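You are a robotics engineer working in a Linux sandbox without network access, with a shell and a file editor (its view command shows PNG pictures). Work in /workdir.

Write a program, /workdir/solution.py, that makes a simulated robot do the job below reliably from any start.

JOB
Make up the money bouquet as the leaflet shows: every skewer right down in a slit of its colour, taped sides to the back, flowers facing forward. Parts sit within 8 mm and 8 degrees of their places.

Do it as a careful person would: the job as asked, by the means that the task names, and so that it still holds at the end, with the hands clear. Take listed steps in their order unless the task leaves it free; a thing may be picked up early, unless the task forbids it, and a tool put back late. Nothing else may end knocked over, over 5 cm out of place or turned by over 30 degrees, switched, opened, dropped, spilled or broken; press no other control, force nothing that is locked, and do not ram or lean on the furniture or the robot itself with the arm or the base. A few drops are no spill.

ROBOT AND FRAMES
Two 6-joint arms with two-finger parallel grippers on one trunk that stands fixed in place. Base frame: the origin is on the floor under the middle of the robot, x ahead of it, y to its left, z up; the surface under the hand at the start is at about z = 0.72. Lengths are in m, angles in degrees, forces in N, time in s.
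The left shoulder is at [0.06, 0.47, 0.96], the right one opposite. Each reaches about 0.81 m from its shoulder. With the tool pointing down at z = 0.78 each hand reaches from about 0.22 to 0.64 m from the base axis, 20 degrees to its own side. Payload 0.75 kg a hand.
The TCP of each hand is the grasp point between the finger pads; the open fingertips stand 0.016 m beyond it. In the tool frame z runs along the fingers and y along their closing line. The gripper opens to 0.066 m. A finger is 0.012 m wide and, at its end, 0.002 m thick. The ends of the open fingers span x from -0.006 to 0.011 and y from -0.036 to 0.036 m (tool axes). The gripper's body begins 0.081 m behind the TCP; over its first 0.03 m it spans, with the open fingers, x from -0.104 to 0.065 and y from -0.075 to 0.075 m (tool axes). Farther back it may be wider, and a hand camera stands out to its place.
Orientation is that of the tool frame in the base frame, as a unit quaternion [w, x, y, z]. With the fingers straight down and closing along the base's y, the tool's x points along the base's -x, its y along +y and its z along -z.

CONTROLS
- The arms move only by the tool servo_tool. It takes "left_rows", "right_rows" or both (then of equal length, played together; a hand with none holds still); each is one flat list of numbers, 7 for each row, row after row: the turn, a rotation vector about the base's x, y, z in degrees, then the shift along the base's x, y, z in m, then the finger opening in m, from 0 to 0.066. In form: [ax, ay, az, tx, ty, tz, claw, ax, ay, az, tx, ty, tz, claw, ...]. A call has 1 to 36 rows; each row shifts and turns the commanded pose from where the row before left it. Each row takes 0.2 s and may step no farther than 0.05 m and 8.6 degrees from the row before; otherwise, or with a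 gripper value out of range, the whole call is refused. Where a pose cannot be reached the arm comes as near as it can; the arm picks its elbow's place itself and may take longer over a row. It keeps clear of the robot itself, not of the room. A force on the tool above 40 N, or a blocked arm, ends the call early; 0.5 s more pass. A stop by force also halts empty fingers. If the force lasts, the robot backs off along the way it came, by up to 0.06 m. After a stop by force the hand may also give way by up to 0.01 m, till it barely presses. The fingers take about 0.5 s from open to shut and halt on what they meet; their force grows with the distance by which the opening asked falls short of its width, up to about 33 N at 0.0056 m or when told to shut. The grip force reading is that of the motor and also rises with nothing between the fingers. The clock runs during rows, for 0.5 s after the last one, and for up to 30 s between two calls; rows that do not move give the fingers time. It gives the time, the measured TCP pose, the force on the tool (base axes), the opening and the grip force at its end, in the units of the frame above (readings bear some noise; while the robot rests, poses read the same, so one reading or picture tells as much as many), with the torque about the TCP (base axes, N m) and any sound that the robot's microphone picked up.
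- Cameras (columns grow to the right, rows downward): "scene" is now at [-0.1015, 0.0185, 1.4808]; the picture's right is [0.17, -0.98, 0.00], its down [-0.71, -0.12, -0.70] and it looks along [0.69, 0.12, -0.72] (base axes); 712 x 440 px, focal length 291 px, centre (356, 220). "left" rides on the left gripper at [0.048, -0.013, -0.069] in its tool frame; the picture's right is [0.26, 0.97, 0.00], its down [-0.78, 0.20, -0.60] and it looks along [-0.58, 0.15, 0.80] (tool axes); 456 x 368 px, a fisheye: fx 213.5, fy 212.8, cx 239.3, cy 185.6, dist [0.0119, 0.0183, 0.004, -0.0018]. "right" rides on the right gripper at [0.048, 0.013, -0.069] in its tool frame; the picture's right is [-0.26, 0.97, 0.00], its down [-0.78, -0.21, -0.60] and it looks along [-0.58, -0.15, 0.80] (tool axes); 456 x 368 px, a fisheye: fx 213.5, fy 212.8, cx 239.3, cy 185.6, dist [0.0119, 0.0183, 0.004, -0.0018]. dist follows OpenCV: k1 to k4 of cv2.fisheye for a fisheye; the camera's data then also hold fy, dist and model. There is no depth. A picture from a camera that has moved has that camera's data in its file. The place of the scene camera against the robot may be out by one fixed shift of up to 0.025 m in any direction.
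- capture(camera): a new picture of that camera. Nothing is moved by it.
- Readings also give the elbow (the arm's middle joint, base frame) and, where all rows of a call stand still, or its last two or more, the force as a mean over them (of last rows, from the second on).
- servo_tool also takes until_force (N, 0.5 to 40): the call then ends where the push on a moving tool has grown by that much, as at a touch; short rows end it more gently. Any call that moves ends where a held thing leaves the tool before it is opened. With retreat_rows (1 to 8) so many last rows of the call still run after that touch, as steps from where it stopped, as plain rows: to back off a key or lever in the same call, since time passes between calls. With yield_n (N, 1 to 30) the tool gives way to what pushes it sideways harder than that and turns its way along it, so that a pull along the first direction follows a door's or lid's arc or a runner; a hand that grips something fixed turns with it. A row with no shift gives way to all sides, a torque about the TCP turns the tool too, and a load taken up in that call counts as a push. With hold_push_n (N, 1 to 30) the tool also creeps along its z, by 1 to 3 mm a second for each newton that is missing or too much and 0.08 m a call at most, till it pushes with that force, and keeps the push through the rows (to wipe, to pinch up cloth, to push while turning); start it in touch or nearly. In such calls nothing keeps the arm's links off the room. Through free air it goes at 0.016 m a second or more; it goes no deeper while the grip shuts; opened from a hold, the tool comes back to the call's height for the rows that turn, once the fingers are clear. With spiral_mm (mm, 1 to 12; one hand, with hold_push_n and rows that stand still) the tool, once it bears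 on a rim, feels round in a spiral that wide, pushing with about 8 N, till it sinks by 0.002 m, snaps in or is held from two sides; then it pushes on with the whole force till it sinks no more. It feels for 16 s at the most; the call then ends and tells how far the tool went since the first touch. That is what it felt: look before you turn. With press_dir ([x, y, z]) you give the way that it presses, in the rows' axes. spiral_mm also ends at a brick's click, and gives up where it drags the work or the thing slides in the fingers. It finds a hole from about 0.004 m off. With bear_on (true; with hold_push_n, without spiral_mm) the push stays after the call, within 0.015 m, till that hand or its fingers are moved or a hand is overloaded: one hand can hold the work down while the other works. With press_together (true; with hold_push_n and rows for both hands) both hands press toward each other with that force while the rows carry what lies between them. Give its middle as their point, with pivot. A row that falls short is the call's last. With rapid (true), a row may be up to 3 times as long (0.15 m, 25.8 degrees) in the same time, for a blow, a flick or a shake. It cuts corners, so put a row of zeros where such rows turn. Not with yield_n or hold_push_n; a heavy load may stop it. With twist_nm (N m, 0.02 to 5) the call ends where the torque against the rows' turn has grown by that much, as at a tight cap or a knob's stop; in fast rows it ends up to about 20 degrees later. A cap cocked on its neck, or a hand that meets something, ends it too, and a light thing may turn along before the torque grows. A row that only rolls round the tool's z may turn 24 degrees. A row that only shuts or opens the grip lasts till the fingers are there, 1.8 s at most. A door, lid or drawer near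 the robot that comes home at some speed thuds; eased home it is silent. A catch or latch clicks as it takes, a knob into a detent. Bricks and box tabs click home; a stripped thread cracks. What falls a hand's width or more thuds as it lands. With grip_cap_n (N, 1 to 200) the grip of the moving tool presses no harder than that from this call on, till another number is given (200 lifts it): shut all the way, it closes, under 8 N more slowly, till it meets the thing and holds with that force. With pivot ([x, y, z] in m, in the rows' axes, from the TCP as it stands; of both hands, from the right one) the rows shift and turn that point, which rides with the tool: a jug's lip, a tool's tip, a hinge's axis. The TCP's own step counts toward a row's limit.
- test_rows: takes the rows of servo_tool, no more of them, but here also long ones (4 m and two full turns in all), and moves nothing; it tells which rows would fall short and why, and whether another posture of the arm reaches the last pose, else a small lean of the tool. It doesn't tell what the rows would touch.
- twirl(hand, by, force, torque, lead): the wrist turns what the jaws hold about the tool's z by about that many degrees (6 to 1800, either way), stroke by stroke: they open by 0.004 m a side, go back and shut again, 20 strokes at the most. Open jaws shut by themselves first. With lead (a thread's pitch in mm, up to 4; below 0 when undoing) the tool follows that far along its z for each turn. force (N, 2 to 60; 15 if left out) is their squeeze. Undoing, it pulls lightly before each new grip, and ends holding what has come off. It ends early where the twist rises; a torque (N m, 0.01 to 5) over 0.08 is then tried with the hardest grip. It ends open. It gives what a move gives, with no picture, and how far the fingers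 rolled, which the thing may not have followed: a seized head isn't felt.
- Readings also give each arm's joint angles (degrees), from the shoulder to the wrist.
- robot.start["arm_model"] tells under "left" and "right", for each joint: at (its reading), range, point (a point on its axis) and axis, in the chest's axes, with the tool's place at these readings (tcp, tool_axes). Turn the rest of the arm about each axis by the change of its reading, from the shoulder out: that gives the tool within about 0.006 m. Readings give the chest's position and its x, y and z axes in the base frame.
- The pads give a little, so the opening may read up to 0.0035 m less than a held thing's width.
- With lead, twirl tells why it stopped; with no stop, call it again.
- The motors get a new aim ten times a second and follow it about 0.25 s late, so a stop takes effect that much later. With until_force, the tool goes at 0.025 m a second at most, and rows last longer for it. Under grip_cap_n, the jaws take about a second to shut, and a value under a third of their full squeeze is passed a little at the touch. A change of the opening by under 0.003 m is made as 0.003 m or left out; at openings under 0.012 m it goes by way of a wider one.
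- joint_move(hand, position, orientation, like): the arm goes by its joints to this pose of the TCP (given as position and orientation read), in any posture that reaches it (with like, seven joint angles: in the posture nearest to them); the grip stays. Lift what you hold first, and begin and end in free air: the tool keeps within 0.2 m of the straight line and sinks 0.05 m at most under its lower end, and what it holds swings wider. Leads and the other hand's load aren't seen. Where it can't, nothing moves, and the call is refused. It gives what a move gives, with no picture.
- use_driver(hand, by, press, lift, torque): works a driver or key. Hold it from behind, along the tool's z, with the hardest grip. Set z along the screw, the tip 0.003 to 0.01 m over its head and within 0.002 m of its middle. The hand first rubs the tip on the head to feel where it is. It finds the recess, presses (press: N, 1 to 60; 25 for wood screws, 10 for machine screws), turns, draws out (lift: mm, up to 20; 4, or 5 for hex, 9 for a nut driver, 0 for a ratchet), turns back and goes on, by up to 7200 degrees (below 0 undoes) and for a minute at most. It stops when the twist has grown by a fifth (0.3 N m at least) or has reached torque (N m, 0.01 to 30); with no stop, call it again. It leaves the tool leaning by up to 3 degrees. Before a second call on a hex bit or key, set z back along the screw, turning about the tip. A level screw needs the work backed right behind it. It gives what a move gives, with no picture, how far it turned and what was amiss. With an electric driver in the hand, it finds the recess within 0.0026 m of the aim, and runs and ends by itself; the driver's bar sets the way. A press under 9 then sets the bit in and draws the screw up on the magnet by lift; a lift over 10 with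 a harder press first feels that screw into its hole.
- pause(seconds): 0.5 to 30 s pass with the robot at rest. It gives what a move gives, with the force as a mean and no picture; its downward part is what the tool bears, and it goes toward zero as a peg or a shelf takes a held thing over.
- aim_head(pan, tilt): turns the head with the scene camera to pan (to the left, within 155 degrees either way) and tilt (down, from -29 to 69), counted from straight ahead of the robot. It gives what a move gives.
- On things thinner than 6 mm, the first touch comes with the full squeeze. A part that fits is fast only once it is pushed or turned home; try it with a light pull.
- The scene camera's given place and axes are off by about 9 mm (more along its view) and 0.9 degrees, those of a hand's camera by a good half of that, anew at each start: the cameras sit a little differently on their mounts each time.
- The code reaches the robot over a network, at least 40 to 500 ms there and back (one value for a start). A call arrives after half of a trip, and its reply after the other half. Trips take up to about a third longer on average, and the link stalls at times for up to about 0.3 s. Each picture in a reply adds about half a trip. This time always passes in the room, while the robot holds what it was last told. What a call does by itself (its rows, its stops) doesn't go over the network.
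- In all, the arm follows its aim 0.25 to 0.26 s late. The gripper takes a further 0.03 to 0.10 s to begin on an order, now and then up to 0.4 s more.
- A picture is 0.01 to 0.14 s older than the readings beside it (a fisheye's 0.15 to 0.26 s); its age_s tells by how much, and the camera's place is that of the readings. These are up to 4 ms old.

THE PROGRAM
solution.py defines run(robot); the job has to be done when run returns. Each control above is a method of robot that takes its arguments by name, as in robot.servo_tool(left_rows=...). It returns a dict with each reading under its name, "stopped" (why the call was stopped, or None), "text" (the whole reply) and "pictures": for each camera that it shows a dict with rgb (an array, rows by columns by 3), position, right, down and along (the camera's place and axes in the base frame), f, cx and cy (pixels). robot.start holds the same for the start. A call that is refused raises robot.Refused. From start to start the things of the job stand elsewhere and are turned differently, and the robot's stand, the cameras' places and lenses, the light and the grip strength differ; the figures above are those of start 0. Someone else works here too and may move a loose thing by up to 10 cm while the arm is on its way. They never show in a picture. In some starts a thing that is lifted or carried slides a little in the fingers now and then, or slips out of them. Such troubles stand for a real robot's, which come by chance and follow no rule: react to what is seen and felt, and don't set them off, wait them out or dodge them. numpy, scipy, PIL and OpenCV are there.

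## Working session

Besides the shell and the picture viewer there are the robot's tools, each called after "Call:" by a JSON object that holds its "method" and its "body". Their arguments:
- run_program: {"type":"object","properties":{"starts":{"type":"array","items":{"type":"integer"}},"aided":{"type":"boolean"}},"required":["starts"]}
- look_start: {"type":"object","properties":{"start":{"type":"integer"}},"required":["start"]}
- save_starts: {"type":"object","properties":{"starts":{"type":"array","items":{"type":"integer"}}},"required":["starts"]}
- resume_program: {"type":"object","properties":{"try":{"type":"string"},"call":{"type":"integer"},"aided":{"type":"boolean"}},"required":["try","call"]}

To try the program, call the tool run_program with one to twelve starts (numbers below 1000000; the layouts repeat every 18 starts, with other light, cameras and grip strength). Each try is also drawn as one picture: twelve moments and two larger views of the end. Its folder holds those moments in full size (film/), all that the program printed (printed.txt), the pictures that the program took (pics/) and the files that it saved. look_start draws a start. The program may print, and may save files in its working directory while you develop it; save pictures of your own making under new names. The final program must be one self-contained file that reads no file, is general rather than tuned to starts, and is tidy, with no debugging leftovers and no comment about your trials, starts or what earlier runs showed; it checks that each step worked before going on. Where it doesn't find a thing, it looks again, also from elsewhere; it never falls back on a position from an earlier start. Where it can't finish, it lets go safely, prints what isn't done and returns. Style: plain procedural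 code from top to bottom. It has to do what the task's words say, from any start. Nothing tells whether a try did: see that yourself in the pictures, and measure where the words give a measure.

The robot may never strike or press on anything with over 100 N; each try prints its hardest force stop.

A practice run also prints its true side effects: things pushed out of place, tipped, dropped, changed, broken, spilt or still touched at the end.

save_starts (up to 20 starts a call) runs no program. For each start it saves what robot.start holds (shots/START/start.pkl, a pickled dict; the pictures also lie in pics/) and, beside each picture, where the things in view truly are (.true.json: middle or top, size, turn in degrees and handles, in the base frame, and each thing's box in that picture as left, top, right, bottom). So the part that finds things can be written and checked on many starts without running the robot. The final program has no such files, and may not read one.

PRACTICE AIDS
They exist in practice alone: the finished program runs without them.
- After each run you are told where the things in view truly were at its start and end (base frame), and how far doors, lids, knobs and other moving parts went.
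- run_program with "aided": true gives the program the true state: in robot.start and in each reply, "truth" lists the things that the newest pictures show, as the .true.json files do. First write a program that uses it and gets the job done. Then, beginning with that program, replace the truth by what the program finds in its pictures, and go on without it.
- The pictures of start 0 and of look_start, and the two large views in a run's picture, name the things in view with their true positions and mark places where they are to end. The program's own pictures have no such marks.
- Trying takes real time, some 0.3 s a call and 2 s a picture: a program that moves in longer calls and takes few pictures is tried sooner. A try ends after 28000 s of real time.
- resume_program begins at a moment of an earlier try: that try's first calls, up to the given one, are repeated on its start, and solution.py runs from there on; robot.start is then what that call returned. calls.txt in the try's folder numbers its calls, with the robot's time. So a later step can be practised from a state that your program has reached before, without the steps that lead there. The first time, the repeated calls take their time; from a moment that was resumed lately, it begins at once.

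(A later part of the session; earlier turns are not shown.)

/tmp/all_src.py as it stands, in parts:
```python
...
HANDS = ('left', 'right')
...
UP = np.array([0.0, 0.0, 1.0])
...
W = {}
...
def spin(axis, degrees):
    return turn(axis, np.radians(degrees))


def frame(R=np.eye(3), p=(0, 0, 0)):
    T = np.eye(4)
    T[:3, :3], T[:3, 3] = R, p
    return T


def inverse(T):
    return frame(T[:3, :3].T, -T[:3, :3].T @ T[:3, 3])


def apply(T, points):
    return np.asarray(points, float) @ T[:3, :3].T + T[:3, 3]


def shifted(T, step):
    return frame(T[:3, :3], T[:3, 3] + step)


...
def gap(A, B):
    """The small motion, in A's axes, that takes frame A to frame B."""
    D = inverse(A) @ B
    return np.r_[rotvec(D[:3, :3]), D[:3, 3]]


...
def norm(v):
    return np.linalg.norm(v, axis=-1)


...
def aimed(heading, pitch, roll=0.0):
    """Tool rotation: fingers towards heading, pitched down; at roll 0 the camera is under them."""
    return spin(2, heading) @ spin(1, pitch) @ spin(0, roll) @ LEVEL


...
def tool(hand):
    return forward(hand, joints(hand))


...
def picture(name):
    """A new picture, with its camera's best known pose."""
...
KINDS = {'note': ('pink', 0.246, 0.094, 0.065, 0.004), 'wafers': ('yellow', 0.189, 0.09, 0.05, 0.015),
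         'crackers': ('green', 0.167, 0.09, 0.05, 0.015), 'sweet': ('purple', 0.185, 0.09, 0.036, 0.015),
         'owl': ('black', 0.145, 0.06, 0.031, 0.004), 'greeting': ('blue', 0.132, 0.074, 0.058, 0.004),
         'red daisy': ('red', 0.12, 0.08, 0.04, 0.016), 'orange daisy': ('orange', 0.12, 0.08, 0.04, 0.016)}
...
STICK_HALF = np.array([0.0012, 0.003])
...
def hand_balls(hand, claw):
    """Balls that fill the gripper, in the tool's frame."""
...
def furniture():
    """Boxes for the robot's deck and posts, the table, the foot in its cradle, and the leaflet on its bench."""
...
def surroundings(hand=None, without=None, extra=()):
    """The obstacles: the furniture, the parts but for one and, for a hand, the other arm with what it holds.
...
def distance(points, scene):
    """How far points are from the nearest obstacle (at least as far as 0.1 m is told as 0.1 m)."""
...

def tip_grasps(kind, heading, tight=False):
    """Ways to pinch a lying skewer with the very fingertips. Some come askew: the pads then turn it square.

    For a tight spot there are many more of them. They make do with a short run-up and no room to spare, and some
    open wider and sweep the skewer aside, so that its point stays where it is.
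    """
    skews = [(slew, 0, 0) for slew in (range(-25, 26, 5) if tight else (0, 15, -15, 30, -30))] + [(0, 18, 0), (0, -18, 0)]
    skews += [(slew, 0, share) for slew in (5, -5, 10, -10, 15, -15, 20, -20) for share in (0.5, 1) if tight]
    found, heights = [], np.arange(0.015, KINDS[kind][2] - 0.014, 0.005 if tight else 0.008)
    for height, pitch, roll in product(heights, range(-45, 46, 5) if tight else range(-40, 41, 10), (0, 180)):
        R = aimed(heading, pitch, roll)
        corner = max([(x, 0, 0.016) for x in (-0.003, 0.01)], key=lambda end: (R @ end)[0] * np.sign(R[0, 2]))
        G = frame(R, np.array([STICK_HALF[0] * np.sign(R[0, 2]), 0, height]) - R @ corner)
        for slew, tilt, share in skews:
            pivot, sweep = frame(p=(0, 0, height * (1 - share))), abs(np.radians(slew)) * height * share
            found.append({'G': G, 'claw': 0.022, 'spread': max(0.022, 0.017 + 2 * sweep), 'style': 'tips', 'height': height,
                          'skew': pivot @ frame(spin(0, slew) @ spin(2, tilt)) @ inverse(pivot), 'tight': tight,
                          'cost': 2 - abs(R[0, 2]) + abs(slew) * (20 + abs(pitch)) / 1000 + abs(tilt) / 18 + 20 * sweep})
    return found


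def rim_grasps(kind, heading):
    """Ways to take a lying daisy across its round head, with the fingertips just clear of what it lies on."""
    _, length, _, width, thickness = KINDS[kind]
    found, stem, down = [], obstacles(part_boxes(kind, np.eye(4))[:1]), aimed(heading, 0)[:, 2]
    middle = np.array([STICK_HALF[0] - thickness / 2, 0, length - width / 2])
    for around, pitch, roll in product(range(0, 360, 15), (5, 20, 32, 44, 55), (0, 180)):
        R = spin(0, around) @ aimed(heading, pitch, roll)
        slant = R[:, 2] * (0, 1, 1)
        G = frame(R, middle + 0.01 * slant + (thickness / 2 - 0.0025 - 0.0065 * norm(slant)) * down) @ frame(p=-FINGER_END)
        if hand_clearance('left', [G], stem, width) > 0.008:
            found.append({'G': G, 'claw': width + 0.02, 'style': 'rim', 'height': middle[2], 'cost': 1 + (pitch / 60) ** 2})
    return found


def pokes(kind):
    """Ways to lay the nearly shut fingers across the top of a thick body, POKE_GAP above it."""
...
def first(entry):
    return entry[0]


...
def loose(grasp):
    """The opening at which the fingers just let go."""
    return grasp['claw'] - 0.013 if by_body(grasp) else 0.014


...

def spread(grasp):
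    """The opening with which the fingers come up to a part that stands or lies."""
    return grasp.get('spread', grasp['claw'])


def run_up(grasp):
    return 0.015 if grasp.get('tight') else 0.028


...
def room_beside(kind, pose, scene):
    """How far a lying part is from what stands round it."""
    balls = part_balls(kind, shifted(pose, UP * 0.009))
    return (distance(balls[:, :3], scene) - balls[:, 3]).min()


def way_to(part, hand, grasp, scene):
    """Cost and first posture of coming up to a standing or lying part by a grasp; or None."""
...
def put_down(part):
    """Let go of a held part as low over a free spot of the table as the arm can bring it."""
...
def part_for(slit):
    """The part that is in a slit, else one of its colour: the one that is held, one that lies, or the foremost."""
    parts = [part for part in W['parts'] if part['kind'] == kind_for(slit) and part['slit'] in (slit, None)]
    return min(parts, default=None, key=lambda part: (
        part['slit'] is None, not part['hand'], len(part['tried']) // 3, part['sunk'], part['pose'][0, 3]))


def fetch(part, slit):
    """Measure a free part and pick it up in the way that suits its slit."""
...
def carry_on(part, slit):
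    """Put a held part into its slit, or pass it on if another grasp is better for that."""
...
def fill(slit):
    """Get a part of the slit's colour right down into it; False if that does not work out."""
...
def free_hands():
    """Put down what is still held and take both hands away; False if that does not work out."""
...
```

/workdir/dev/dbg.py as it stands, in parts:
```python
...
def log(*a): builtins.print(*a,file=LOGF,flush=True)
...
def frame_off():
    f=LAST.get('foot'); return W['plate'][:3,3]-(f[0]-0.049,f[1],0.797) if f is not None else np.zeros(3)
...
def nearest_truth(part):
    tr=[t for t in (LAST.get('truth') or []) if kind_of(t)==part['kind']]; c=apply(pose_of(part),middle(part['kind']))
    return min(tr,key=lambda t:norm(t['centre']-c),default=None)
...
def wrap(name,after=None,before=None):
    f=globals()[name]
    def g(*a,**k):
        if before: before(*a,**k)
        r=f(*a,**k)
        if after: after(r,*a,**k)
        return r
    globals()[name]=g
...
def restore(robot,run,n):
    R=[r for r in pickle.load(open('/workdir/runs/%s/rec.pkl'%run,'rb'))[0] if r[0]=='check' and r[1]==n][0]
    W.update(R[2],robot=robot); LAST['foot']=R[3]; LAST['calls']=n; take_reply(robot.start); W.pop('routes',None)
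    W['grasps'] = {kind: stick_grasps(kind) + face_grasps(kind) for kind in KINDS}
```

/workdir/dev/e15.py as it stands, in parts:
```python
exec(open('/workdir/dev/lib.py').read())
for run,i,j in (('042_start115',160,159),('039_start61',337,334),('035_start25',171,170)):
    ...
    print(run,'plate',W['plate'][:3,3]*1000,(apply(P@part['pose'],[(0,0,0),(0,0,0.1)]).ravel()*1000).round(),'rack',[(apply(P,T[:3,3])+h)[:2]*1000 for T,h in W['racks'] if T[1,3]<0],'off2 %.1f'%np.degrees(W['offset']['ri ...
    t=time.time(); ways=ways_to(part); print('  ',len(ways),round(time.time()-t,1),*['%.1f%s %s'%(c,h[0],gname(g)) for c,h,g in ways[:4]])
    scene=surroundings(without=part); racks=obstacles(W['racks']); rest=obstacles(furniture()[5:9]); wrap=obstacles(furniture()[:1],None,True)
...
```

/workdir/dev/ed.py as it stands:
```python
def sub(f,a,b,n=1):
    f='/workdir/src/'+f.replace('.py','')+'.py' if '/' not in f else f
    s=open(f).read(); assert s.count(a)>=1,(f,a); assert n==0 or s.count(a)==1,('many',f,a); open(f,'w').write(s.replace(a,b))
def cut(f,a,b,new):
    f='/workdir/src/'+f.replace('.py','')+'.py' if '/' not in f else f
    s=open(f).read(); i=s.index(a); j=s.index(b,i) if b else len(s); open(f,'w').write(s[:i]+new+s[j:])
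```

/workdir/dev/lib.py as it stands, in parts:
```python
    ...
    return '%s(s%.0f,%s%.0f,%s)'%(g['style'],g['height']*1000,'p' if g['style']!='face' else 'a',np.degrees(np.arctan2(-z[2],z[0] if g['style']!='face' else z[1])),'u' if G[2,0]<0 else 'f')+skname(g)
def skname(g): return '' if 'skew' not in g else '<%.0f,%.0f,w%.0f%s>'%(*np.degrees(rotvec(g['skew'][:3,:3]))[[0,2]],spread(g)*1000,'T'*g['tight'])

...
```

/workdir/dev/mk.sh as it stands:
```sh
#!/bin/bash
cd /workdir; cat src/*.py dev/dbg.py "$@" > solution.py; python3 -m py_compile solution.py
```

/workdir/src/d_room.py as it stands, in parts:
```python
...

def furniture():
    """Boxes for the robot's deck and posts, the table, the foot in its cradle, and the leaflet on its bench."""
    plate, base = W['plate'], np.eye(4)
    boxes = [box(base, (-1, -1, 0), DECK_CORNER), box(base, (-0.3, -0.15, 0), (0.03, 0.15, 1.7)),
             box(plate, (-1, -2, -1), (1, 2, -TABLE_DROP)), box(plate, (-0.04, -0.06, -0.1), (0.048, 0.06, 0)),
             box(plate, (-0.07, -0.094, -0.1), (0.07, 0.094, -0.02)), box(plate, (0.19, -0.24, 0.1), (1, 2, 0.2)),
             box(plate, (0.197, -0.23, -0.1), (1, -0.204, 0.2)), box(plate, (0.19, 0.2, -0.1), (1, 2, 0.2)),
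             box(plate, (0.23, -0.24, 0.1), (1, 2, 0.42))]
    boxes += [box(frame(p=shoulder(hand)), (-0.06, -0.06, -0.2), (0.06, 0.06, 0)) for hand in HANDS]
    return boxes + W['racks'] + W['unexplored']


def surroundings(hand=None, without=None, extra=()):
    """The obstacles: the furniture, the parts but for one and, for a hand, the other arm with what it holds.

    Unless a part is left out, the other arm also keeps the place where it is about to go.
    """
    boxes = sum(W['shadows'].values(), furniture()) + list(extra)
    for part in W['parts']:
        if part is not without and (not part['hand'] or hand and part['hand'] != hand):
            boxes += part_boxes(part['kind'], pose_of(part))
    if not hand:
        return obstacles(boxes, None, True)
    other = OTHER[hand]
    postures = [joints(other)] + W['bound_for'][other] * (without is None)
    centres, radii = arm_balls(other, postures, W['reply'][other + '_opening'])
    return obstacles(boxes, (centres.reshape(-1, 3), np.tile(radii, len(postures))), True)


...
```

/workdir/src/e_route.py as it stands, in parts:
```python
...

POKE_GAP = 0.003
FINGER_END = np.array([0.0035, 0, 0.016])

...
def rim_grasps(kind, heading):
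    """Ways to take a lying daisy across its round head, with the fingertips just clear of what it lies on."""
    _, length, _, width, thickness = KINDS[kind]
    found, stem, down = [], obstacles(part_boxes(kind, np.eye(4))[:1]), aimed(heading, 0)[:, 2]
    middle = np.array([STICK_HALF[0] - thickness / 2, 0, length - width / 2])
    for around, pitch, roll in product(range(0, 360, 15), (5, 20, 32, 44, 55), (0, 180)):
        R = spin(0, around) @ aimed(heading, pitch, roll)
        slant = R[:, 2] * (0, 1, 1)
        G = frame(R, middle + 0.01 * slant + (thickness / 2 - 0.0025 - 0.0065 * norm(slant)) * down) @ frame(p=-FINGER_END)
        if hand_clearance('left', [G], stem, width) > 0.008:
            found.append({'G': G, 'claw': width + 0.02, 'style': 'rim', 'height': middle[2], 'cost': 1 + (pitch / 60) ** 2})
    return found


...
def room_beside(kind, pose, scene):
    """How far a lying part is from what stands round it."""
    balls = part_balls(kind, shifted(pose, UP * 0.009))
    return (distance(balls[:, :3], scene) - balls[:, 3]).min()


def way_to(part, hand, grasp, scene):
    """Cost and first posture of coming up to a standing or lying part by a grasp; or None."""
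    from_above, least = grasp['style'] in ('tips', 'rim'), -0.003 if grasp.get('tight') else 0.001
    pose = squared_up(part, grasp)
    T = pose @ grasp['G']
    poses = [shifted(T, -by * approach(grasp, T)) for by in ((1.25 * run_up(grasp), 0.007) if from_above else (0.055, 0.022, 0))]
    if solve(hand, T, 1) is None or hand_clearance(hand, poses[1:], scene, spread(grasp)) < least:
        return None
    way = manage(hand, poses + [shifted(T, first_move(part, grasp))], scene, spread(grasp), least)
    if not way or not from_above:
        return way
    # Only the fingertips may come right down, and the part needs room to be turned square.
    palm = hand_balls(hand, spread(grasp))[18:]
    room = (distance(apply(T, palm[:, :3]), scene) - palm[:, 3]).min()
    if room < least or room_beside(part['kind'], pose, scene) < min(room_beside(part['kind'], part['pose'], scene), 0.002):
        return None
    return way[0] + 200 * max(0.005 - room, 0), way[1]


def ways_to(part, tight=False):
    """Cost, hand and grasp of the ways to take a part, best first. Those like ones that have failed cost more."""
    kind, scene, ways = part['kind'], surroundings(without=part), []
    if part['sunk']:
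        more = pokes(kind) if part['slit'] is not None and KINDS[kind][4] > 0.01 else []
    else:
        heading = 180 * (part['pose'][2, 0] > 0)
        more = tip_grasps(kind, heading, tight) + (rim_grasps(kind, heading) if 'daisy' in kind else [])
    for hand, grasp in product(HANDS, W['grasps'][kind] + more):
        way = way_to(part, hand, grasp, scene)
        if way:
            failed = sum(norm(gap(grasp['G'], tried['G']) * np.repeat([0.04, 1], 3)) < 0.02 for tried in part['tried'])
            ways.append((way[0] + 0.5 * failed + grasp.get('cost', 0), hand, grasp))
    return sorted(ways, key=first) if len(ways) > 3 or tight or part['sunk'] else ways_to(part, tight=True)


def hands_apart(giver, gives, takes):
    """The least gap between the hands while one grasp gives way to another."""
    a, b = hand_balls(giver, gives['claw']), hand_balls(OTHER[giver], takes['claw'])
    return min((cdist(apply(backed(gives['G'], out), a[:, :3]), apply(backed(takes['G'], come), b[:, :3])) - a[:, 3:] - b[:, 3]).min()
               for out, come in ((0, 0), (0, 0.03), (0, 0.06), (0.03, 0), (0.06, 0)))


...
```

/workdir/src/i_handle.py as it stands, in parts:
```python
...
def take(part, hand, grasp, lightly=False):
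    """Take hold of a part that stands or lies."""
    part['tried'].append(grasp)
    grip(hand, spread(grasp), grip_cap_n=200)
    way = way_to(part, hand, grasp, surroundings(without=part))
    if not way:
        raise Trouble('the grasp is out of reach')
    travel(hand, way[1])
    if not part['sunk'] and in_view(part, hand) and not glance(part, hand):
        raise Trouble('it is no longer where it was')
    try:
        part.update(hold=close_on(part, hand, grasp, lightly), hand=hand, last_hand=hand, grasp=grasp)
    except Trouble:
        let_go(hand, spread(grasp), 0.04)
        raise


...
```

```bash
cd /workdir && grep -n "furniture()\|surroundings(.*extra" src/*.py && python3 - <<'E'
exec(open('dev/ed.py').read())
sub('d_room','''def furniture():
    """Boxes for the robot's deck and posts, the table, the foot in its cradle, and the leaflet on its bench."""''','''def furniture(tight=False):
    """Boxes for the robot's deck and posts, the table, the foot in its cradle, the leaflet on its bench, and the racks."""''')
sub('d_room',"    return boxes + W['racks'] + W['unexplored']","    return boxes + [(T, half - tight * np.array([0.006, 0.006, 0])) for T, half in W['racks']] + W['unexplored']")
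sub('d_room',"def surroundings(hand=None, without=None, extra=()):","def surroundings(hand=None, without=None, extra=(), tight=False):")
sub('d_room',"""    Unless a part is left out, the other arm also keeps the place where it is about to go.
""","""    Unless a part is left out, the other arm also keeps the place where it is about to go. For work in a tight spot the
    racks come without their allowance.
""")
sub('d_room',"sum(W['shadows'].values(), furniture())","sum(W['shadows'].values(), furniture(tight))")
sub('e_route',"kind, scene, ways = part['kind'], surroundings(without=part), []","kind, scene, ways = part['kind'], surroundings(without=part, tight=tight), []")
sub('e_route',"-0.003 if grasp.get('tight') else 0.001","-0.001 if grasp.get('tight') else 0.001")
sub('i_handle',"way = way_to(part, hand, grasp, surroundings(without=part))","way = way_to(part, hand, grasp, surroundings(without=part, tight=True))")
E
sed -i '/^    scene=surr/,$d' dev/e15.py; sed -i 's/ways\[:4\]/ways[:7]/' dev/e15.py; OPENBLAS_NUM_THREADS=1 python3 dev/e15.py
```

```text
src/d_room.py:113:def furniture():
src/d_room.py:125:def surroundings(hand=None, without=None, extra=()):
src/d_room.py:130:    boxes = sum(W['shadows'].values(), furniture()) + list(extra)
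src/g_stick.py:158:    sight = surroundings(hand, without=part, extra=part_boxes(part['kind'], T)[1:])
src/g_stick.py:172:    sight = surroundings(hand, without=part, extra=part_boxes(part['kind'], pose_of(part))[1:])
042_start115 plate [537.89 -31.38 800.85] [ 127. -234.  -75.  176. -146.  -75.] rack [array([ 120., -204.])] off2 -0.5
   27 2.6 3.1r tips(s50,p-30,f)<15,0,w22T> 3.1r tips(s50,p-30,f)<20,0,w34T> 3.2r tips(s50,p-35,u)<10,0,w22T> 3.2r tips(s50,p-35,u)<15,0,w22T> 3.4r tips(s45,p-35,u)<15,0,w22T> 3.6r tips(s55,p-35,u)<10,0,w22T> 3.7r tips(s55,p-35,f)<10,0,w22T>
039_start61 plate [538.67 -32.35 800.58] [ 128. -235.  -75.  175. -147.  -75.] rack [array([ 120., -200.])] off2 -0.2
   9 2.5 3.5r tips(s55,p-35,u)<10,0,w22T> 3.8r tips(s50,p-35,u)<15,0,w22T> 3.9r tips(s60,p-35,f)<10,0,w22T> 4.2r tips(s60,p-35,f)<15,0,w33T> 4.2r tips(s50,p-30,f)<20,0,w34T> 4.4r tips(s55,p-35,f)<20,0,w36T> 4.4r tips(s60,p-35,f)<20,0,w38T>
035_start25 list index out of range
```

```bash
cd /workdir && python3 - <<'E'
exec(open('dev/ed.py').read())
cut('e_route',"    palm = hand_balls(hand, spread(grasp))[18:]","def ways_to",'''    palm = hand_balls(hand, spread(grasp))[18:]
    room, beside = (distance(apply(T, palm[:, :3]), scene) - palm[:, 3]).min(), room_beside(part['kind'], pose, scene)
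    if room < least or beside < min(room_beside(part['kind'], part['pose'], scene) - 0.0005, 0.002):
        return None
    return way[0] + 200 * (max(0.005 - room, 0) + max(0.005 - beside, 0)), way[1]


''')
sub('e_route',"shifted(pose, UP * 0.009))","shifted(pose, UP * 0.01))")
E
OPENBLAS_NUM_THREADS=1 python3 dev/e15.py; cat > dev/y7.py <<'E'
LIMIT=20000
def experiment(robot):
    restore(robot,'042_start115',1164); fill(11); free_hands(); picture('scene')
E
bash dev/mk.sh dev/y7.py
```

```text
042_start115 plate [537.89 -31.38 800.85] [ 127. -234.  -75.  176. -146.  -75.] rack [array([ 120., -204.])] off2 -0.5
   27 2.7 3.1r tips(s50,p-30,f)<20,0,w34T> 3.2r tips(s50,p-35,u)<10,0,w22T> 3.7r tips(s50,p-30,f)<15,0,w22T> 3.8r tips(s55,p-35,u)<10,0,w22T> 3.8r tips(s45,p-30,f)<20,0,w33T> 3.8r tips(s45,p-35,u)<15,0,w22T> 3.8r tips(s55,p-35,f)<10,0,w22T>
039_start61 plate [538.67 -32.35 800.58] [ 128. -235.  -75.  175. -147.  -75.] rack [array([ 120., -200.])] off2 -0.2
   9 2.5 3.6r tips(s55,p-35,u)<10,0,w22T> 4.1r tips(s60,p-35,f)<10,0,w22T> 4.2r tips(s60,p-35,f)<15,0,w33T> 4.2r tips(s50,p-30,f)<20,0,w34T> 4.4r tips(s55,p-35,f)<20,0,w36T> 4.4r tips(s50,p-35,u)<15,0,w22T> 4.4r tips(s60,p-35,f)<20,0,w38T>
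035_start25 list index out of range
```

Call:
{"method": "resume_program", "body": {"try": "042_start115", "call": 1164, "aided": true}}

```text
start 115: the program ran to its end; ended at 2738 s after 213 calls; force stops 0; side effects: none; picture: runs/052_start115/film.png
truly, at the start (base frame, m): banknote on a skewer middle [0.392, 0.205, 0.849], turned -90.0 degrees; banknote on a skewer middle [0.452, 0.25, 0.849], turned -90.0 degrees; banknote on a skewer middle [0.512, 0.205, 0.849], turned -90.0 degrees; banknote on a skewer middle [0.572, 0.25, 0.849], turned -90.0 degrees; banknote on a skewer middle [0.632, 0.205, 0.849], turned -90.0 degrees; yellow wafers on a skewer middle [0.628, -0.255, 0.82], turned -90.0 degrees; green crackers on a skewer middle [0.588, -0.33, 0.809], turned -90.0 degrees; purple sweet on a skewer middle [0.548, -0.255, 0.818], turned -90.0 degrees; blue greeting on a skewer middle [0.514, -0.33, 0.792], turned -90.0 degrees; black owl on a skewer middle [0.474, -0.255, 0.798], turned -90.0 degrees; red silk daisy middle [0.443, 0.011, 0.728], turned -178.0 degrees; orange silk daisy middle [0.695, -0.213, 0.728], turned -29.0 degrees; wrapped foot with marked slits middle [0.585, -0.03, 0.868], turned -90.0 degrees; pink thank-you topper middle [0.476, 0.406, 0.78], turned -90.0 degrees; purple sweet carton middle [0.37, 0.41, 0.755], turned -90.0 degrees
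truly, at the end (base frame, m): banknote on a skewer middle [0.592, -0.031, 0.885], turned -91.0 degrees; banknote on a skewer middle [0.584, 0.016, 0.881], turned -87.0 degrees; banknote on a skewer middle [0.583, -0.076, 0.881], turned -94.0 degrees; banknote on a skewer middle [0.574, 0.058, 0.872], turned -83.0 degrees; banknote on a skewer middle [0.573, -0.119, 0.872], turned -98.0 degrees; yellow wafers on a skewer middle [0.531, -0.031, 0.859], turned -91.0 degrees; green crackers on a skewer middle [0.532, 0.027, 0.843], turned -90.0 degrees; purple sweet on a skewer middle [0.53, -0.088, 0.852], turned -91.0 degrees; blue greeting on a skewer middle [0.503, -0.014, 0.828], turned -92.0 degrees; black owl on a skewer middle [0.501, -0.057, 0.833], turned -86.0 degrees; red silk daisy middle [0.503, 0.025, 0.816], turned -102.0 degrees; orange silk daisy middle [0.698, -0.212, 0.728], turned -14.0 degrees; purple sweet carton middle [0.37, 0.48, 0.755], turned -90.0 degrees; pink thank-you topper middle [0.476, 0.406, 0.78], turned -90.0 degrees; purple sweet carton middle [0.37, 0.41, 0.755], turned -90.0 degrees; purple sweet carton middle [0.37, 0.55, 0.755], turned -90.0 degrees
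```

```bash
cd /workdir && cut -c1-170 runs/052_start115/log.txt
```

```text
CHECK 1164 slit 11 t 2371.9 real 1 cpu 1 pic 0
  examine r True pic 0-3 rot [-0.2  0. ] tip [-0.6 -0.5 -4.8] sd 1.1 0.5 3333 true-est [ 4.2 -0.3 -0.4] tilt 90/90 yaw -29
 PICK orange daisy ('right', 8.9, 'tips(s50,p-30,f<20,0,w34T>) > edge(s18,p-160,u) > face(s100,a75,u)')
  glance r True pic 4 rot [-0.  0.] tip [-0.2  0.2 -0.5] sd 1.4 0.7 3 true-est [ 4.6  0.1 -0.6] tilt 90/90 yaw -29
STOPPED 2431.9 servo_tool stopped in row 3 (right hand): the held thing left the tool; the commanded pose is now the measured one [] call 1195
  grip r 0.0 22.2
  grip r 0.0 22.5
!! orange slit: the fingers closed on nothing t 2439.8 pic 4 call 1201
  examine r True pic 5-9 rot [-5.6  0. ] tip [ -0.5 -14.5   1.8] sd 1.2 0.8 23223 true-est [ 1.3  0.9 -1. ] tilt 90/90 yaw -23
 PICK orange daisy ('right', 10.4, 'tips(s55,p-35,f<20,0,w22T>) > edge(s18,p-160,u) > face(s100,a75,u)')
  grip r 0.0008 0.5
  grip r 0.0006 0.5
!! orange slit: the fingers closed on nothing t 2486.1 pic 9 call 1234
  examine r True pic 10-12 rot [-0.  0.] tip [-0.1 -0.4 -0.4] sd 1.0 0.8 233 true-est [ 2.1  1.4 -1.2] tilt 90/90 yaw -23
 PICK orange daisy ('right', 10.3, 'tips(s65,p-30,u<0,-18,w22T>) > edge(s18,p-160,u) > face(s100,a75,u)')
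  glance r True pic 13 rot [ 0. -0.] tip [0.1 0.2 0. ] sd 1.5 1.5 2 true-est [ 2.3  1.4 -1.1] tilt 90/90 yaw -23
  grip r 0.0 0.5
  grip r 0.0 0.3
!! orange slit: the fingers closed on nothing t 2538.4 pic 13 call 1262
  examine r True pic 14-15 rot [-4. -0.] tip [ 0.4 -9.7  0.6] sd 0.6 0.6 33 true-est [ 2.   1.1 -0.7] tilt 90/90 yaw -19
 PICK orange daisy ('right', 11.4, 'tips(s50,p-35,f<25,0,w22T>) > edge(s18,p-160,u) > face(s100,a75,u)')
  grip r 0.0003 0.8
  grip r 0.0003 0.0
!! orange slit: the fingers closed on nothing t 2585.5 pic 15 call 1287
  examine r True pic 16-17 rot [0. 0.] tip [-0.3  0.5  1.1] sd 0.8 0.8 23 true-est [ 2.1 -0.1 -1. ] tilt 90/90 yaw -19
 PICK orange daisy ('right', 11.8, 'tips(s50,p-35,f<25,0,w22T>) > edge(s18,p-160,u) > face(s100,a75,u)')
  grip r 0.0 25.6
  grip r 0.0 26.1
!! orange slit: the fingers closed on nothing t 2623.5 pic 17 call 1311
  examine r True pic 18-19 rot [0. 0.] tip [-0.4  2.   0.6] sd 0.7 0.9 23 true-est [-1.3  0.7 -1.4] tilt 90/90 yaw -19
 PICK orange daisy ('right', 12.2, 'tips(s50,p-35,f<25,0,w22T>) > edge(s18,p-160,u) > face(s100,a75,u)')
  grip r 0.0006 0.1
  grip r 0.0006 0.2
!! orange slit: the fingers closed on nothing t 2670.7 pic 19 call 1336
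  examine r True pic 20-22 rot [ 1.2 -0. ] tip [ 0.3  2.  -1.1] sd 0.7 0.9 233 true-est [ 1.8  0.4 -1.2] tilt 90/90 yaw -20
 PICK orange daisy ('right', 12.6, 'tips(s55,p-35,f<25,0,w22T>) > edge(s18,p-160,u) > face(s100,a75,u)')
  grip r 0.0064 5.3
  grip r 0.0 26.1
  grip r 0.0 26.0
!! orange slit: the fingers closed on nothing t 2718.5 pic 22 call 1367
  examine r True pic 23-25 rot [-6.5 -0. ] tip [-0.5 -3.5  2.3] sd 0.7 0.6 233 true-est [-0.8  1.5 -1.8] tilt 90/90 yaw -14
 PICK orange daisy None
!! orange slit: there is no way to pick it up t 2731.7 pic 25 call 1375
SLIT 11 FAILED
CHECK 1377 end t 2738.4 real 268 cpu 57 pic 27
```

```bash
cd /workdir && python3 - <<'E'
exec(open('dev/ed.py').read())
cut('e_route','def tip_grasps','def rim_grasps','''def tip_grasps(kind, heading, tight=False):
    """Ways to pinch a lying skewer with the very fingertips; for a tight spot, many more, with a short run-up.

    Some come askew: the pads then turn the skewer square, though slanting ones ride over a skewer that lies flat.
    """
    skews = [(slew, 0) for slew in (range(-35, 36, 5) if tight else (0, 15, -15, 30, -30))] + [(0, 18), (0, -18)] * (heading > 0)
    found, heights = [], np.arange(0.015, KINDS[kind][2] - 0.016, 0.004 if tight else 0.008)
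    for height, pitch, roll in product(heights, np.arange(-40, 41, 2.5 if tight else 10), (0, 180)):
        R, at = aimed(heading, pitch, roll), frame(p=(0, 0, height))
        corner = max([(x, 0, 0.016) for x in (-0.003, 0.01)], key=lambda end: (R @ end)[0] * np.sign(R[0, 2]))
        G = frame(R, np.array([STICK_HALF[0] * np.sign(R[0, 2]), 0, height]) - R @ corner)
        found += [{'G': G, 'claw': 0.022, 'style': 'tips', 'height': height, 'tight': tight,
                   'skew': at @ frame(spin(0, slew) @ spin(2, tilt)) @ inverse(at),
                   'cost': 2 - abs(R[0, 2]) + abs(slew) * (10 + abs(pitch)) / 500 + abs(tilt) / 18}
                  for slew, tilt in skews if heading or abs(slew * pitch) <= 600]
    return found


''')
cut('e_route','def spread(','def run_up','')
sub('e_route','spread(grasp)',"grasp['claw']",0)
sub('i_handle','spread(grasp)',"grasp['claw']",0)
for f in ('dev/dbg.py','dev/lib.py'): sub('/workdir/'+f,",w%.0f%s>'","%s>'"); sub('/workdir/'+f,"spread(g)*1000,","")
E
OPENBLAS_NUM_THREADS=1 python3 dev/e15.py; cat > dev/y7.py <<'E'
LIMIT=20000
def st(tag,hand='right'):
    T=inverse(W['plate'])@tool(hand); r=W['reply']; c=apply(T,[(-0.003,0,0.016),(0.01,0,0.016)])
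    picture(hand); t=nearest_truth(part_for(11)); m=apply(inverse(W['plate']),t['centre']+frame_off())*1000; a=np.radians(t['yaw']); d=np.array([-np.sin(a),np.cos(a)])
    log('   ',tag,'low',c[c[:,2].argmin()]*1000,'yaw %.0f'%np.degrees(np.arctan(T[1,1]/T[0,1])),'F',r[hand+'_force'],'w',r[hand+'_opening'],r[hand+'_gripper_force'],'| tip',m[:2]-60*d,'head',m[:2]+40*d,'z %.0f'%m[2],t['yaw'],t['tilt'])
wrap('touch_down',lambda r,hand: st('down'))
wrap('square_up',lambda r,hand: st('square'))
wrap('pick_up',lambda r,*a: st('up'))
def experiment(robot):
    restore(robot,'042_start115',1164); part=part_for(11); fetch(part,11); carry_on(part,11)
E
bash dev/mk.sh dev/y7.py
```

```text
042_start115 plate [537.89 -31.38 800.85] [ 127. -234.  -75.  176. -146.  -75.] rack [array([ 120., -204.])] off2 -0.5
Traceback (most recent call last):
  File "/workdir/dev/e15.py", line 7, in <module>
    t=time.time(); ways=ways_to(part); print('  ',len(ways),round(time.time()-t,1),*['%.1f%s %s'%(c,h[0],gname(g)) for c,h,g in ways[:7]])
                        ~~~~~~~^^^^^^
  File "/tmp/all_src.py", line 1058, in ways_to
    more = tip_grasps(kind, heading, tight) + (rim_grasps(kind, heading) if 'daisy' in kind else [])
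           ~~~~~~~~~~^^^^^^^^^^^^^^^^^^^^^^
  File "/tmp/all_src.py", line 896, in tip_grasps
    skews = [(slew, 0) for slew in (range(-35, 36, 5) if tight else (0, 15, -15, 30, -30))] + [(0, 18), (0, -18)] * (heading > 0)
                                                                                              ~~~~~~~~~~~~~~~~~~~~^~~~~~~~~~~~~~~
TypeError: can't multiply sequence by non-int of type 'numpy.bool'
```

Call:
{"method": "resume_program", "body": {"try": "042_start115", "call": 1164, "aided": true}}

```text
start 115: the program ran to its end; ended at 2407 s after 15 calls; force stops 0; side effects: none; picture: runs/053_start115/film.png
truly, at the start (base frame, m): banknote on a skewer middle [0.392, 0.205, 0.849], turned -90.0 degrees; banknote on a skewer middle [0.452, 0.25, 0.849], turned -90.0 degrees; banknote on a skewer middle [0.512, 0.205, 0.849], turned -90.0 degrees; banknote on a skewer middle [0.572, 0.25, 0.849], turned -90.0 degrees; banknote on a skewer middle [0.632, 0.205, 0.849], turned -90.0 degrees; yellow wafers on a skewer middle [0.628, -0.255, 0.82], turned -90.0 degrees; green crackers on a skewer middle [0.588, -0.33, 0.809], turned -90.0 degrees; purple sweet on a skewer middle [0.548, -0.255, 0.818], turned -90.0 degrees; blue greeting on a skewer middle [0.514, -0.33, 0.792], turned -90.0 degrees; black owl on a skewer middle [0.474, -0.255, 0.798], turned -90.0 degrees; red silk daisy middle [0.443, 0.011, 0.728], turned -178.0 degrees; orange silk daisy middle [0.695, -0.213, 0.728], turned -29.0 degrees; wrapped foot with marked slits middle [0.585, -0.03, 0.868], turned -90.0 degrees; pink thank-you topper middle [0.476, 0.406, 0.78], turned -90.0 degrees; purple sweet carton middle [0.37, 0.41, 0.755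], turned -90.0 degrees
truly, at the end (base frame, m): banknote on a skewer middle [0.592, -0.031, 0.885], turned -90.0 degrees; banknote on a skewer middle [0.584, 0.016, 0.881], turned -87.0 degrees; banknote on a skewer middle [0.584, -0.076, 0.881], turned -93.0 degrees; banknote on a skewer middle [0.575, 0.058, 0.872], turned -83.0 degrees; banknote on a skewer middle [0.575, -0.119, 0.872], turned -97.0 degrees; yellow wafers on a skewer middle [0.532, -0.032, 0.859], turned -90.0 degrees; green crackers on a skewer middle [0.531, 0.026, 0.843], turned -90.0 degrees; purple sweet on a skewer middle [0.531, -0.089, 0.852], turned -90.0 degrees; blue greeting on a skewer middle [0.503, -0.014, 0.828], turned -92.0 degrees; black owl on a skewer middle [0.502, -0.057, 0.833], turned -85.0 degrees; red silk daisy middle [0.503, 0.025, 0.816], turned -101.0 degrees; orange silk daisy middle [0.695, -0.213, 0.728], turned -29.0 degrees; wrapped foot with marked slits middle [0.586, -0.03, 0.868], turned -90.0 degrees; purple sweet carton middle [0.37, 0.48, 0.755], turned -90.0 degrees; bouquet leaflet middle [0.834, -0.035, 1.069], turned -91.0 degrees; pink thank-you topper middle [0.476, 0.406, 0.78], turned -90.0 degrees
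```

```bash
cd /workdir && cut -c1-170 runs/053_start115/log.txt
```

```text
  examine r True pic 0-3 rot [-0.   0.1] tip [-0.9 -0.3 -4.9] sd 1.2 0.5 3333 true-est [ 4.2 -0.1 -0.7] tilt 90/90 yaw -29
Traceback (most recent call last):
  File "solution.py", line 2460, in run
    try: experiment(Spy(robot))
         ~~~~~~~~~~^^^^^^^^^^^^
  File "solution.py", line 2542, in experiment
    restore(robot,'042_start115',1164); part=part_for(11); fetch(part,11); carry_on(part,11)
                                                           ~~~~~^^^^^^^^^
  File "solution.py", line 2313, in fetch
    pick = best_pick(part, slit)
  File "solution.py", line 2491, in g
    r=f(*a,**k)
  File "solution.py", line 1152, in best_pick
    ways, options = ways_to(part), []
                    ~~~~~~~^^^^^^
  File "solution.py", line 1058, in ways_to
    more = tip_grasps(kind, heading, tight) + (rim_grasps(kind, heading) if 'daisy' in kind else [])
           ~~~~~~~~~~^^^^^^^^^^^^^^^^^^^^^^
  File "solution.py", line 896, in tip_grasps
    skews = [(slew, 0) for slew in (range(-35, 36, 5) if tight else (0, 15, -15, 30, -30))] + [(0, 18), (0, -18)] * (heading > 0)
                                                                                              ~~~~~~~~~~~~~~~~~~~~^~~~~~~~~~~~~~~
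TypeError: can't multiply sequence by non-int of type 'numpy.bool'

CHECK 1179 end t 2406.8 real 21 cpu 3 pic 4
```

```bash
cd /workdir && python3 - <<'E'
exec(open('dev/ed.py').read())
sub('e_route',"heading = 180 * (part['pose'][2, 0] > 0)","heading = 180 if part['pose'][2, 0] > 0 else 0")
E
OPENBLAS_NUM_THREADS=1 python3 dev/e15.py && bash dev/mk.sh dev/y7.py
```

```text
042_start115 plate [537.89 -31.38 800.85] [ 127. -234.  -75.  176. -146.  -75.] rack [array([ 120., -204.])] off2 -0.5
   21 1.7 3.5r tips(s51,p-35,u)<10,0T> 3.8r tips(s55,p-38,u)<10,0T> 3.8r tips(s47,p-35,u)<10,0T> 3.8r tips(s51,p-38,u)<10,0T> 4.0r tips(s59,p-38,u)<10,0T> 4.1r tips(s43,p-32,u)<10,0T> 4.1r tips(s55,p-35,u)<10,0T>
039_start61 plate [538.67 -32.35 800.58] [ 128. -235.  -75.  175. -147.  -75.] rack [array([ 120., -200.])] off2 -0.2
   4 1.6 4.0r tips(s55,p-35,u)<10,0T> 4.2r tips(s59,p-38,u)<10,0T> 4.2r tips(s55,p-38,u)<10,0T> 5.3r tips(s47,p-32,u)<15,0T>
035_start25 list index out of range
```

Call:
{"method": "resume_program", "body": {"try": "042_start115", "call": 1164, "aided": true}}

```text
start 115: the program ran to its end; ended at 2542 s after 66 calls; force stops 0; side effects: mb orange is still touched; picture: runs/054_start115/film.png
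truly, at the start (base frame, m): banknote on a skewer middle [0.392, 0.205, 0.849], turned -90.0 degrees; banknote on a skewer middle [0.452, 0.25, 0.849], turned -90.0 degrees; banknote on a skewer middle [0.512, 0.205, 0.849], turned -90.0 degrees; banknote on a skewer middle [0.572, 0.25, 0.849], turned -90.0 degrees; banknote on a skewer middle [0.632, 0.205, 0.849], turned -90.0 degrees; yellow wafers on a skewer middle [0.628, -0.255, 0.82], turned -90.0 degrees; green crackers on a skewer middle [0.588, -0.33, 0.809], turned -90.0 degrees; purple sweet on a skewer middle [0.548, -0.255, 0.818], turned -90.0 degrees; blue greeting on a skewer middle [0.514, -0.33, 0.792], turned -90.0 degrees; black owl on a skewer middle [0.474, -0.255, 0.798], turned -90.0 degrees; red silk daisy middle [0.443, 0.011, 0.728], turned -178.0 degrees; orange silk daisy middle [0.695, -0.213, 0.728], turned -29.0 degrees; wrapped foot with marked slits middle [0.585, -0.03, 0.868], turned -90.0 degrees; pink thank-you topper middle [0.476, 0.406, 0.78], turned -90.0 degrees; purple sweet carton middle [0.37, 0.41, 0.755], turned -90.0 degrees
truly, at the end (base frame, m): banknote on a skewer middle [0.592, -0.031, 0.885], turned -90.0 degrees; banknote on a skewer middle [0.584, 0.016, 0.881], turned -87.0 degrees; banknote on a skewer middle [0.584, -0.076, 0.881], turned -93.0 degrees; banknote on a skewer middle [0.575, 0.058, 0.872], turned -83.0 degrees; banknote on a skewer middle [0.575, -0.119, 0.872], turned -97.0 degrees; yellow wafers on a skewer middle [0.532, -0.032, 0.859], turned -90.0 degrees; green crackers on a skewer middle [0.531, 0.026, 0.843], turned -90.0 degrees; purple sweet on a skewer middle [0.531, -0.089, 0.852], turned -90.0 degrees; blue greeting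 on a skewer middle [0.503, -0.014, 0.828], turned -92.0 degrees; black owl on a skewer middle [0.502, -0.057, 0.833], turned -85.0 degrees; red silk daisy middle [0.503, 0.025, 0.816], turned -101.0 degrees; orange silk daisy middle [0.451, 0.093, 0.978], turned -89.0 degrees; wrapped foot with marked slits middle [0.586, -0.03, 0.868], turned -90.0 degrees; pink thank-you topper middle [0.476, 0.406, 0.78], turned -90.0 degrees; purple sweet carton middle [0.37, 0.41, 0.755], turned -90.0 degrees; bouquet leaflet middle [0.834, -0.035, 1.069], turned -91.0 degrees
```

```bash
cd /workdir && cut -c1-170 runs/054_start115/log.txt
```

```text
  examine r True pic 0-3 rot [0. 0.] tip [-1.3 -0.5 -5.1] sd 1.2 0.5 3333 true-est [ 4.1  0.1 -1.1] tilt 90/90 yaw -29
 PICK orange daisy ('right', 9.2, 'tips(s51,p-35,u<10,0T>) > edge(s18,p-160,u) > face(s100,a75,u)')
  step_aside r call 1180
    down low [ 152.  -188.7  -77.1] yaw -39 F [-8.7, -3.2, 7.8] w 0.0216 0.1 | tip [ 131.1 -234.4] head [ 179.6 -147. ] z -69 -29.0 90
  grip r 0.0054 6.5
    square low [ 156.3 -190.2  -77.1] yaw -39 F [-1.0, -1.8, 7.2] w 0.0054 6.5 | tip [ 127.1 -230.9] head [ 187.3 -151. ] z -69 -37.0 90
  grip r 0.005 32.7
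    up low [ 158.8 -189.2  -54.9] yaw -39 F [7.4, 1.6, -4.1] w 0.005 32.6 | tip [ 130.1 -228.8] head [ 190.2 -149. ] z -47 -37.0 89
 PASS r tips(s51,p-35,u) > edge(s18,p-160,u) call 1205
  step_aside r call 1205
  jm l True 1.0s [  0.7   5.1  -3.7 -12.3  11.9   0.4] err [-0.  -0.6  0.5  3.4 -0.4 -3.3] None
  examine l True pic 7-8 rot [-0.5 -1.7] tip [ 1.8 -0.3  2.3] sd 0.3 1.1 33 true-est [ 1.6  1.2 -1.7] tilt 105/103 yaw -91
  grip l 0.005 32.9
CHECK 1230 end t 2541.5 real 150 cpu 43 pic 9
```

```bash
cd /workdir && python3 - <<'E'
exec(open('dev/ed.py').read())
sub('d_room',"def furniture(tight=False):","def furniture(tight=0):")
sub('d_room',"extra=(), tight=False):","extra=(), tight=0):")
sub('d_room',"""For work in a tight spot the
    racks come without their allowance.""","""Each degree of tightness
    takes a little off the racks' boxes, which err on the large side.""")
sub('e_route',"def tip_grasps(kind, heading, tight=False):","def tip_grasps(kind, heading, tight):")
cut('e_route',"def ways_to","def hands_apart",'''def ways_to(part, tight=0):
    """Cost, hand and grasp of the ways to take a part, best first. Those like ones that have failed cost more."""
    kind, scene, ways = part['kind'], surroundings(without=part, tight=tight), []
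    if part['sunk']:
        more = pokes(kind) if part['slit'] is not None and KINDS[kind][4] > 0.01 else []
    else:
        heading = 180 if part['pose'][2, 0] > 0 else 0
        more = tip_grasps(kind, heading, tight) + (rim_grasps(kind, heading) if tight and 'daisy' in kind else [])
    for hand, grasp in product(HANDS, W['grasps'][kind] + more):
        way = way_to(part, hand, grasp, scene)
        if way:
            failed = sum(norm(gap(grasp['G'], tried['G']) * np.repeat([0.04, 1], 3)) < 0.02 for tried in part['tried'])
            ways.append((way[0] + 0.5 * failed + grasp.get('cost', 0), hand, grasp))
    if len(ways) > (0 if tight else 3) or tight == TIGHTEST or part['sunk']:
        return sorted(ways, key=first)
    return ways_to(part, tight + 1)


''')
sub('e_route',"POKE_GAP = 0.003\n","POKE_GAP, TIGHTEST = 0.003, 2\n")
sub('e_route',"'cost': 1 + (pitch / 60) ** 2}","'cost': 4 + (pitch / 60) ** 2}")
sub('i_handle',"surroundings(without=part, tight=True))","surroundings(without=part, tight=TIGHTEST))")
E
cat > dev/y7.py <<'E'
LIMIT=20000
def experiment(robot):
    global ways_to
    restore(robot,'042_start115',1164); part=part_for(11); fetch(part,11); put_down(part)
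    w=ways_to
    def ways_to(part,tight=0):
        return w(part) if part['sunk'] else [x for x in w(part,2) if x[2]['style']=='rim']
    fill(11); free_hands()
E
OPENBLAS_NUM_THREADS=1 python3 dev/e15.py && bash dev/mk.sh dev/y7.py
```

```text
042_start115 plate [537.89 -31.38 800.85] [ 127. -234.  -75.  176. -146.  -75.] rack [array([ 120., -204.])] off2 -0.5
   21 1.6 3.5r tips(s51,p-35,u)<10,0T> 3.8r tips(s55,p-38,u)<10,0T> 3.8r tips(s47,p-35,u)<10,0T> 3.8r tips(s51,p-38,u)<10,0T> 4.0r tips(s59,p-38,u)<10,0T> 4.1r tips(s43,p-32,u)<10,0T> 4.1r tips(s55,p-35,u)<10,0T>
039_start61 plate [538.67 -32.35 800.58] [ 128. -235.  -75.  175. -147.  -75.] rack [array([ 120., -200.])] off2 -0.2
   4 1.5 4.0r tips(s55,p-35,u)<10,0T> 4.2r tips(s59,p-38,u)<10,0T> 4.2r tips(s55,p-38,u)<10,0T> 5.3r tips(s47,p-32,u)<15,0T>
035_start25 list index out of range
```

Call:
{"method": "resume_program", "body": {"try": "042_start115", "call": 1164, "aided": true}}

```text
start 115: the program ran to its end; ended at 2803 s after 191 calls; force stops 0; side effects: none; picture: runs/055_start115/film.png
truly, at the start (base frame, m): banknote on a skewer middle [0.392, 0.205, 0.849], turned -90.0 degrees; banknote on a skewer middle [0.452, 0.25, 0.849], turned -90.0 degrees; banknote on a skewer middle [0.512, 0.205, 0.849], turned -90.0 degrees; banknote on a skewer middle [0.572, 0.25, 0.849], turned -90.0 degrees; banknote on a skewer middle [0.632, 0.205, 0.849], turned -90.0 degrees; yellow wafers on a skewer middle [0.628, -0.255, 0.82], turned -90.0 degrees; green crackers on a skewer middle [0.588, -0.33, 0.809], turned -90.0 degrees; purple sweet on a skewer middle [0.548, -0.255, 0.818], turned -90.0 degrees; blue greeting on a skewer middle [0.514, -0.33, 0.792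], turned -90.0 degrees; black owl on a skewer middle [0.474, -0.255, 0.798], turned -90.0 degrees; red silk daisy middle [0.443, 0.011, 0.728], turned -178.0 degrees; orange silk daisy middle [0.695, -0.213, 0.728], turned -29.0 degrees; wrapped foot with marked slits middle [0.585, -0.03, 0.868], turned -90.0 degrees; pink thank-you topper middle [0.476, 0.406, 0.78], turned -90.0 degrees; purple sweet carton middle [0.37, 0.41, 0.755], turned -90.0 degrees
truly, at the end (base frame, m): banknote on a skewer middle [0.592, -0.031, 0.885], turned -91.0 degrees; banknote on a skewer middle [0.584, 0.016, 0.881], turned -87.0 degrees; banknote on a skewer middle [0.583, -0.076, 0.881], turned -94.0 degrees; banknote on a skewer middle [0.575, 0.058, 0.872], turned -83.0 degrees; banknote on a skewer middle [0.574, -0.119, 0.872], turned -98.0 degrees; yellow wafers on a skewer middle [0.531, -0.03, 0.859], turned -90.0 degrees; green crackers on a skewer middle [0.532, 0.027, 0.843], turned -90.0 degrees; purple sweet on a skewer middle [0.532, -0.088, 0.852], turned -91.0 degrees; blue greeting on a skewer middle [0.503, -0.013, 0.828], turned -92.0 degrees; black owl on a skewer middle [0.501, -0.057, 0.833], turned -86.0 degrees; red silk daisy middle [0.503, 0.025, 0.816], turned -102.0 degrees; orange silk daisy middle [0.502, -0.087, 0.817], turned -78.0 degrees; purple sweet carton middle [0.37, 0.48, 0.755], turned -90.0 degrees; pink thank-you topper middle [0.476, 0.406, 0.78], turned -90.0 degrees; purple sweet carton middle [0.37, 0.41, 0.755], turned -90.0 degrees; purple sweet carton middle [0.37, 0.55, 0.755], turned -90.0 degrees
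```

```bash
cd /workdir && cut -c1-150 runs/055_start115/log.txt
```

```text
  examine r True pic 0-3 rot [-0. -0.] tip [-0.5 -0.3 -4.6] sd 1.1 0.4 3333 true-est [ 4.1 -0.4 -0.3] tilt 90/90 yaw -29
 PICK orange daisy ('right', 9.3, 'tips(s51,p-35,u<10,0T>) > edge(s18,p-160,u) > face(s100,a75,u)')
  step_aside r call 1180
  step_aside r call 1182
  grip r 0.0054 8.2
  grip r 0.0048 32.6
  step_aside r call 1203
CHECK 1210 slit 11 t 2507.2 real 120 cpu 39 pic 4
  loose orange daisy 0 pic 3
  loose orange daisy 3 0.21 [-104.    -7.3  -76. ] pic 6
  loose orange daisy 3 0.28 [-112.    -7.3  -76. ] pic 9
  settle ('UP', 'roll -0 body 0.30', 'true-est [ 1.7 -1.2  0.8] tilt 90/90 yaw -84')
  add orange daisy [-209.4   -8.5  -76.6]
  examine r True pic 10-11 rot [-0.1 -0.3] tip [-1.3 -0.6 -0.2] sd 0.5 0.7 33 true-est [ 1.9 -0.6 -0.8] tilt 90/90 yaw -84
 PICK orange daisy ('left', 9.1, 'rim(face,k-150,p20,f) > face(s100,a75,u)')
  glance l True pic 12 rot [ 0.  -0.1] tip [0.8 0.2 0.8] sd 1.3 1.2 3 true-est [ 1.1 -0.9 -0.1] tilt 90/90 yaw -84
  grip l 0.0394 12.7
 PASS l rim(face,k-150,p20,f) > face(s100,a75,u) call 1252
  examine r True pic 13-14 rot [0.1 2.5] tip [-1.8  0.5  3.1] sd 0.4 0.6 33 true-est [ 1.8  0.6 -1.2] tilt 47/49 yaw -163
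  grip r 0.0147 13.3
 PUT r face(s100,a75,u) call 1272
  examine l True pic 15-18 15x rot [-0.8  0.3] tip [-1.9  0.1 -0.6] sd 0.7 0.7 333 true-est [ 4.3 -0.5 -1. ] tilt 38/38 yaw -78
  examine l True pic 19-21 19x rot [-0.  -0.2] tip [ 0.5 -0.8 -1.2] sd 0.5 0.8 33 true-est [ 3.4 -1.1  0.1] tilt 39/39 yaw -79
  enter True [-0.3 -0.9  8.5] [-0.1 -0.8  5.3] [1.1 0.  3.7] [1.1 0.8 3.5] [1.5 1.4 3.6] [2.5 2.1 3.6] [1.1 1.6 3.2] [-0.7  0.6  3. ] [-2.  -2.6 -0.1]
  slide to -17: -15 -15 aside [-0.3 -6.2]
  examine l True pic 22-24 22x rot [1.8 0.3] tip [0.2 5.  0.1] sd 0.5 3.0 22 true-est [ 3.  -0.7 -1.3] tilt 43/41 yaw -77
  in_mouth True call 1313 TRUE [  2.7  -4.5 -15.1] tilt 43/39
  slide to -38: -24 -31 -40 aside [-2.5 -4.9]
  depth r None pic 25  TRUE [  0.   -1.4 -24.2] tilt 42/39
  depth r 24.2 pic 26 rot [ 0.8 -0.4] tip [-0.1 -0.2 -0. ] sd 3.0 3.0 2 TRUE [  0.   -1.4 -24.2] tilt 42/39
 PRESS r poke(s120,p35,u) call 1330
  slide to -38: -30 -36 -36 aside [ 2.7 -1.5]
  depth r None pic 27  TRUE [  1.5  -1.5 -31.1] tilt 41/39
  depth r 31.4 pic 28 rot [ 0.5 -0.3] tip [0.2 0.3 0. ] sd 3.0 3.0 2 TRUE [  1.5  -1.5 -31.1] tilt 41/39
SLIT 11 done
CHECK 1355 end t 2803.5 real 420 cpu 74 pic 29
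```

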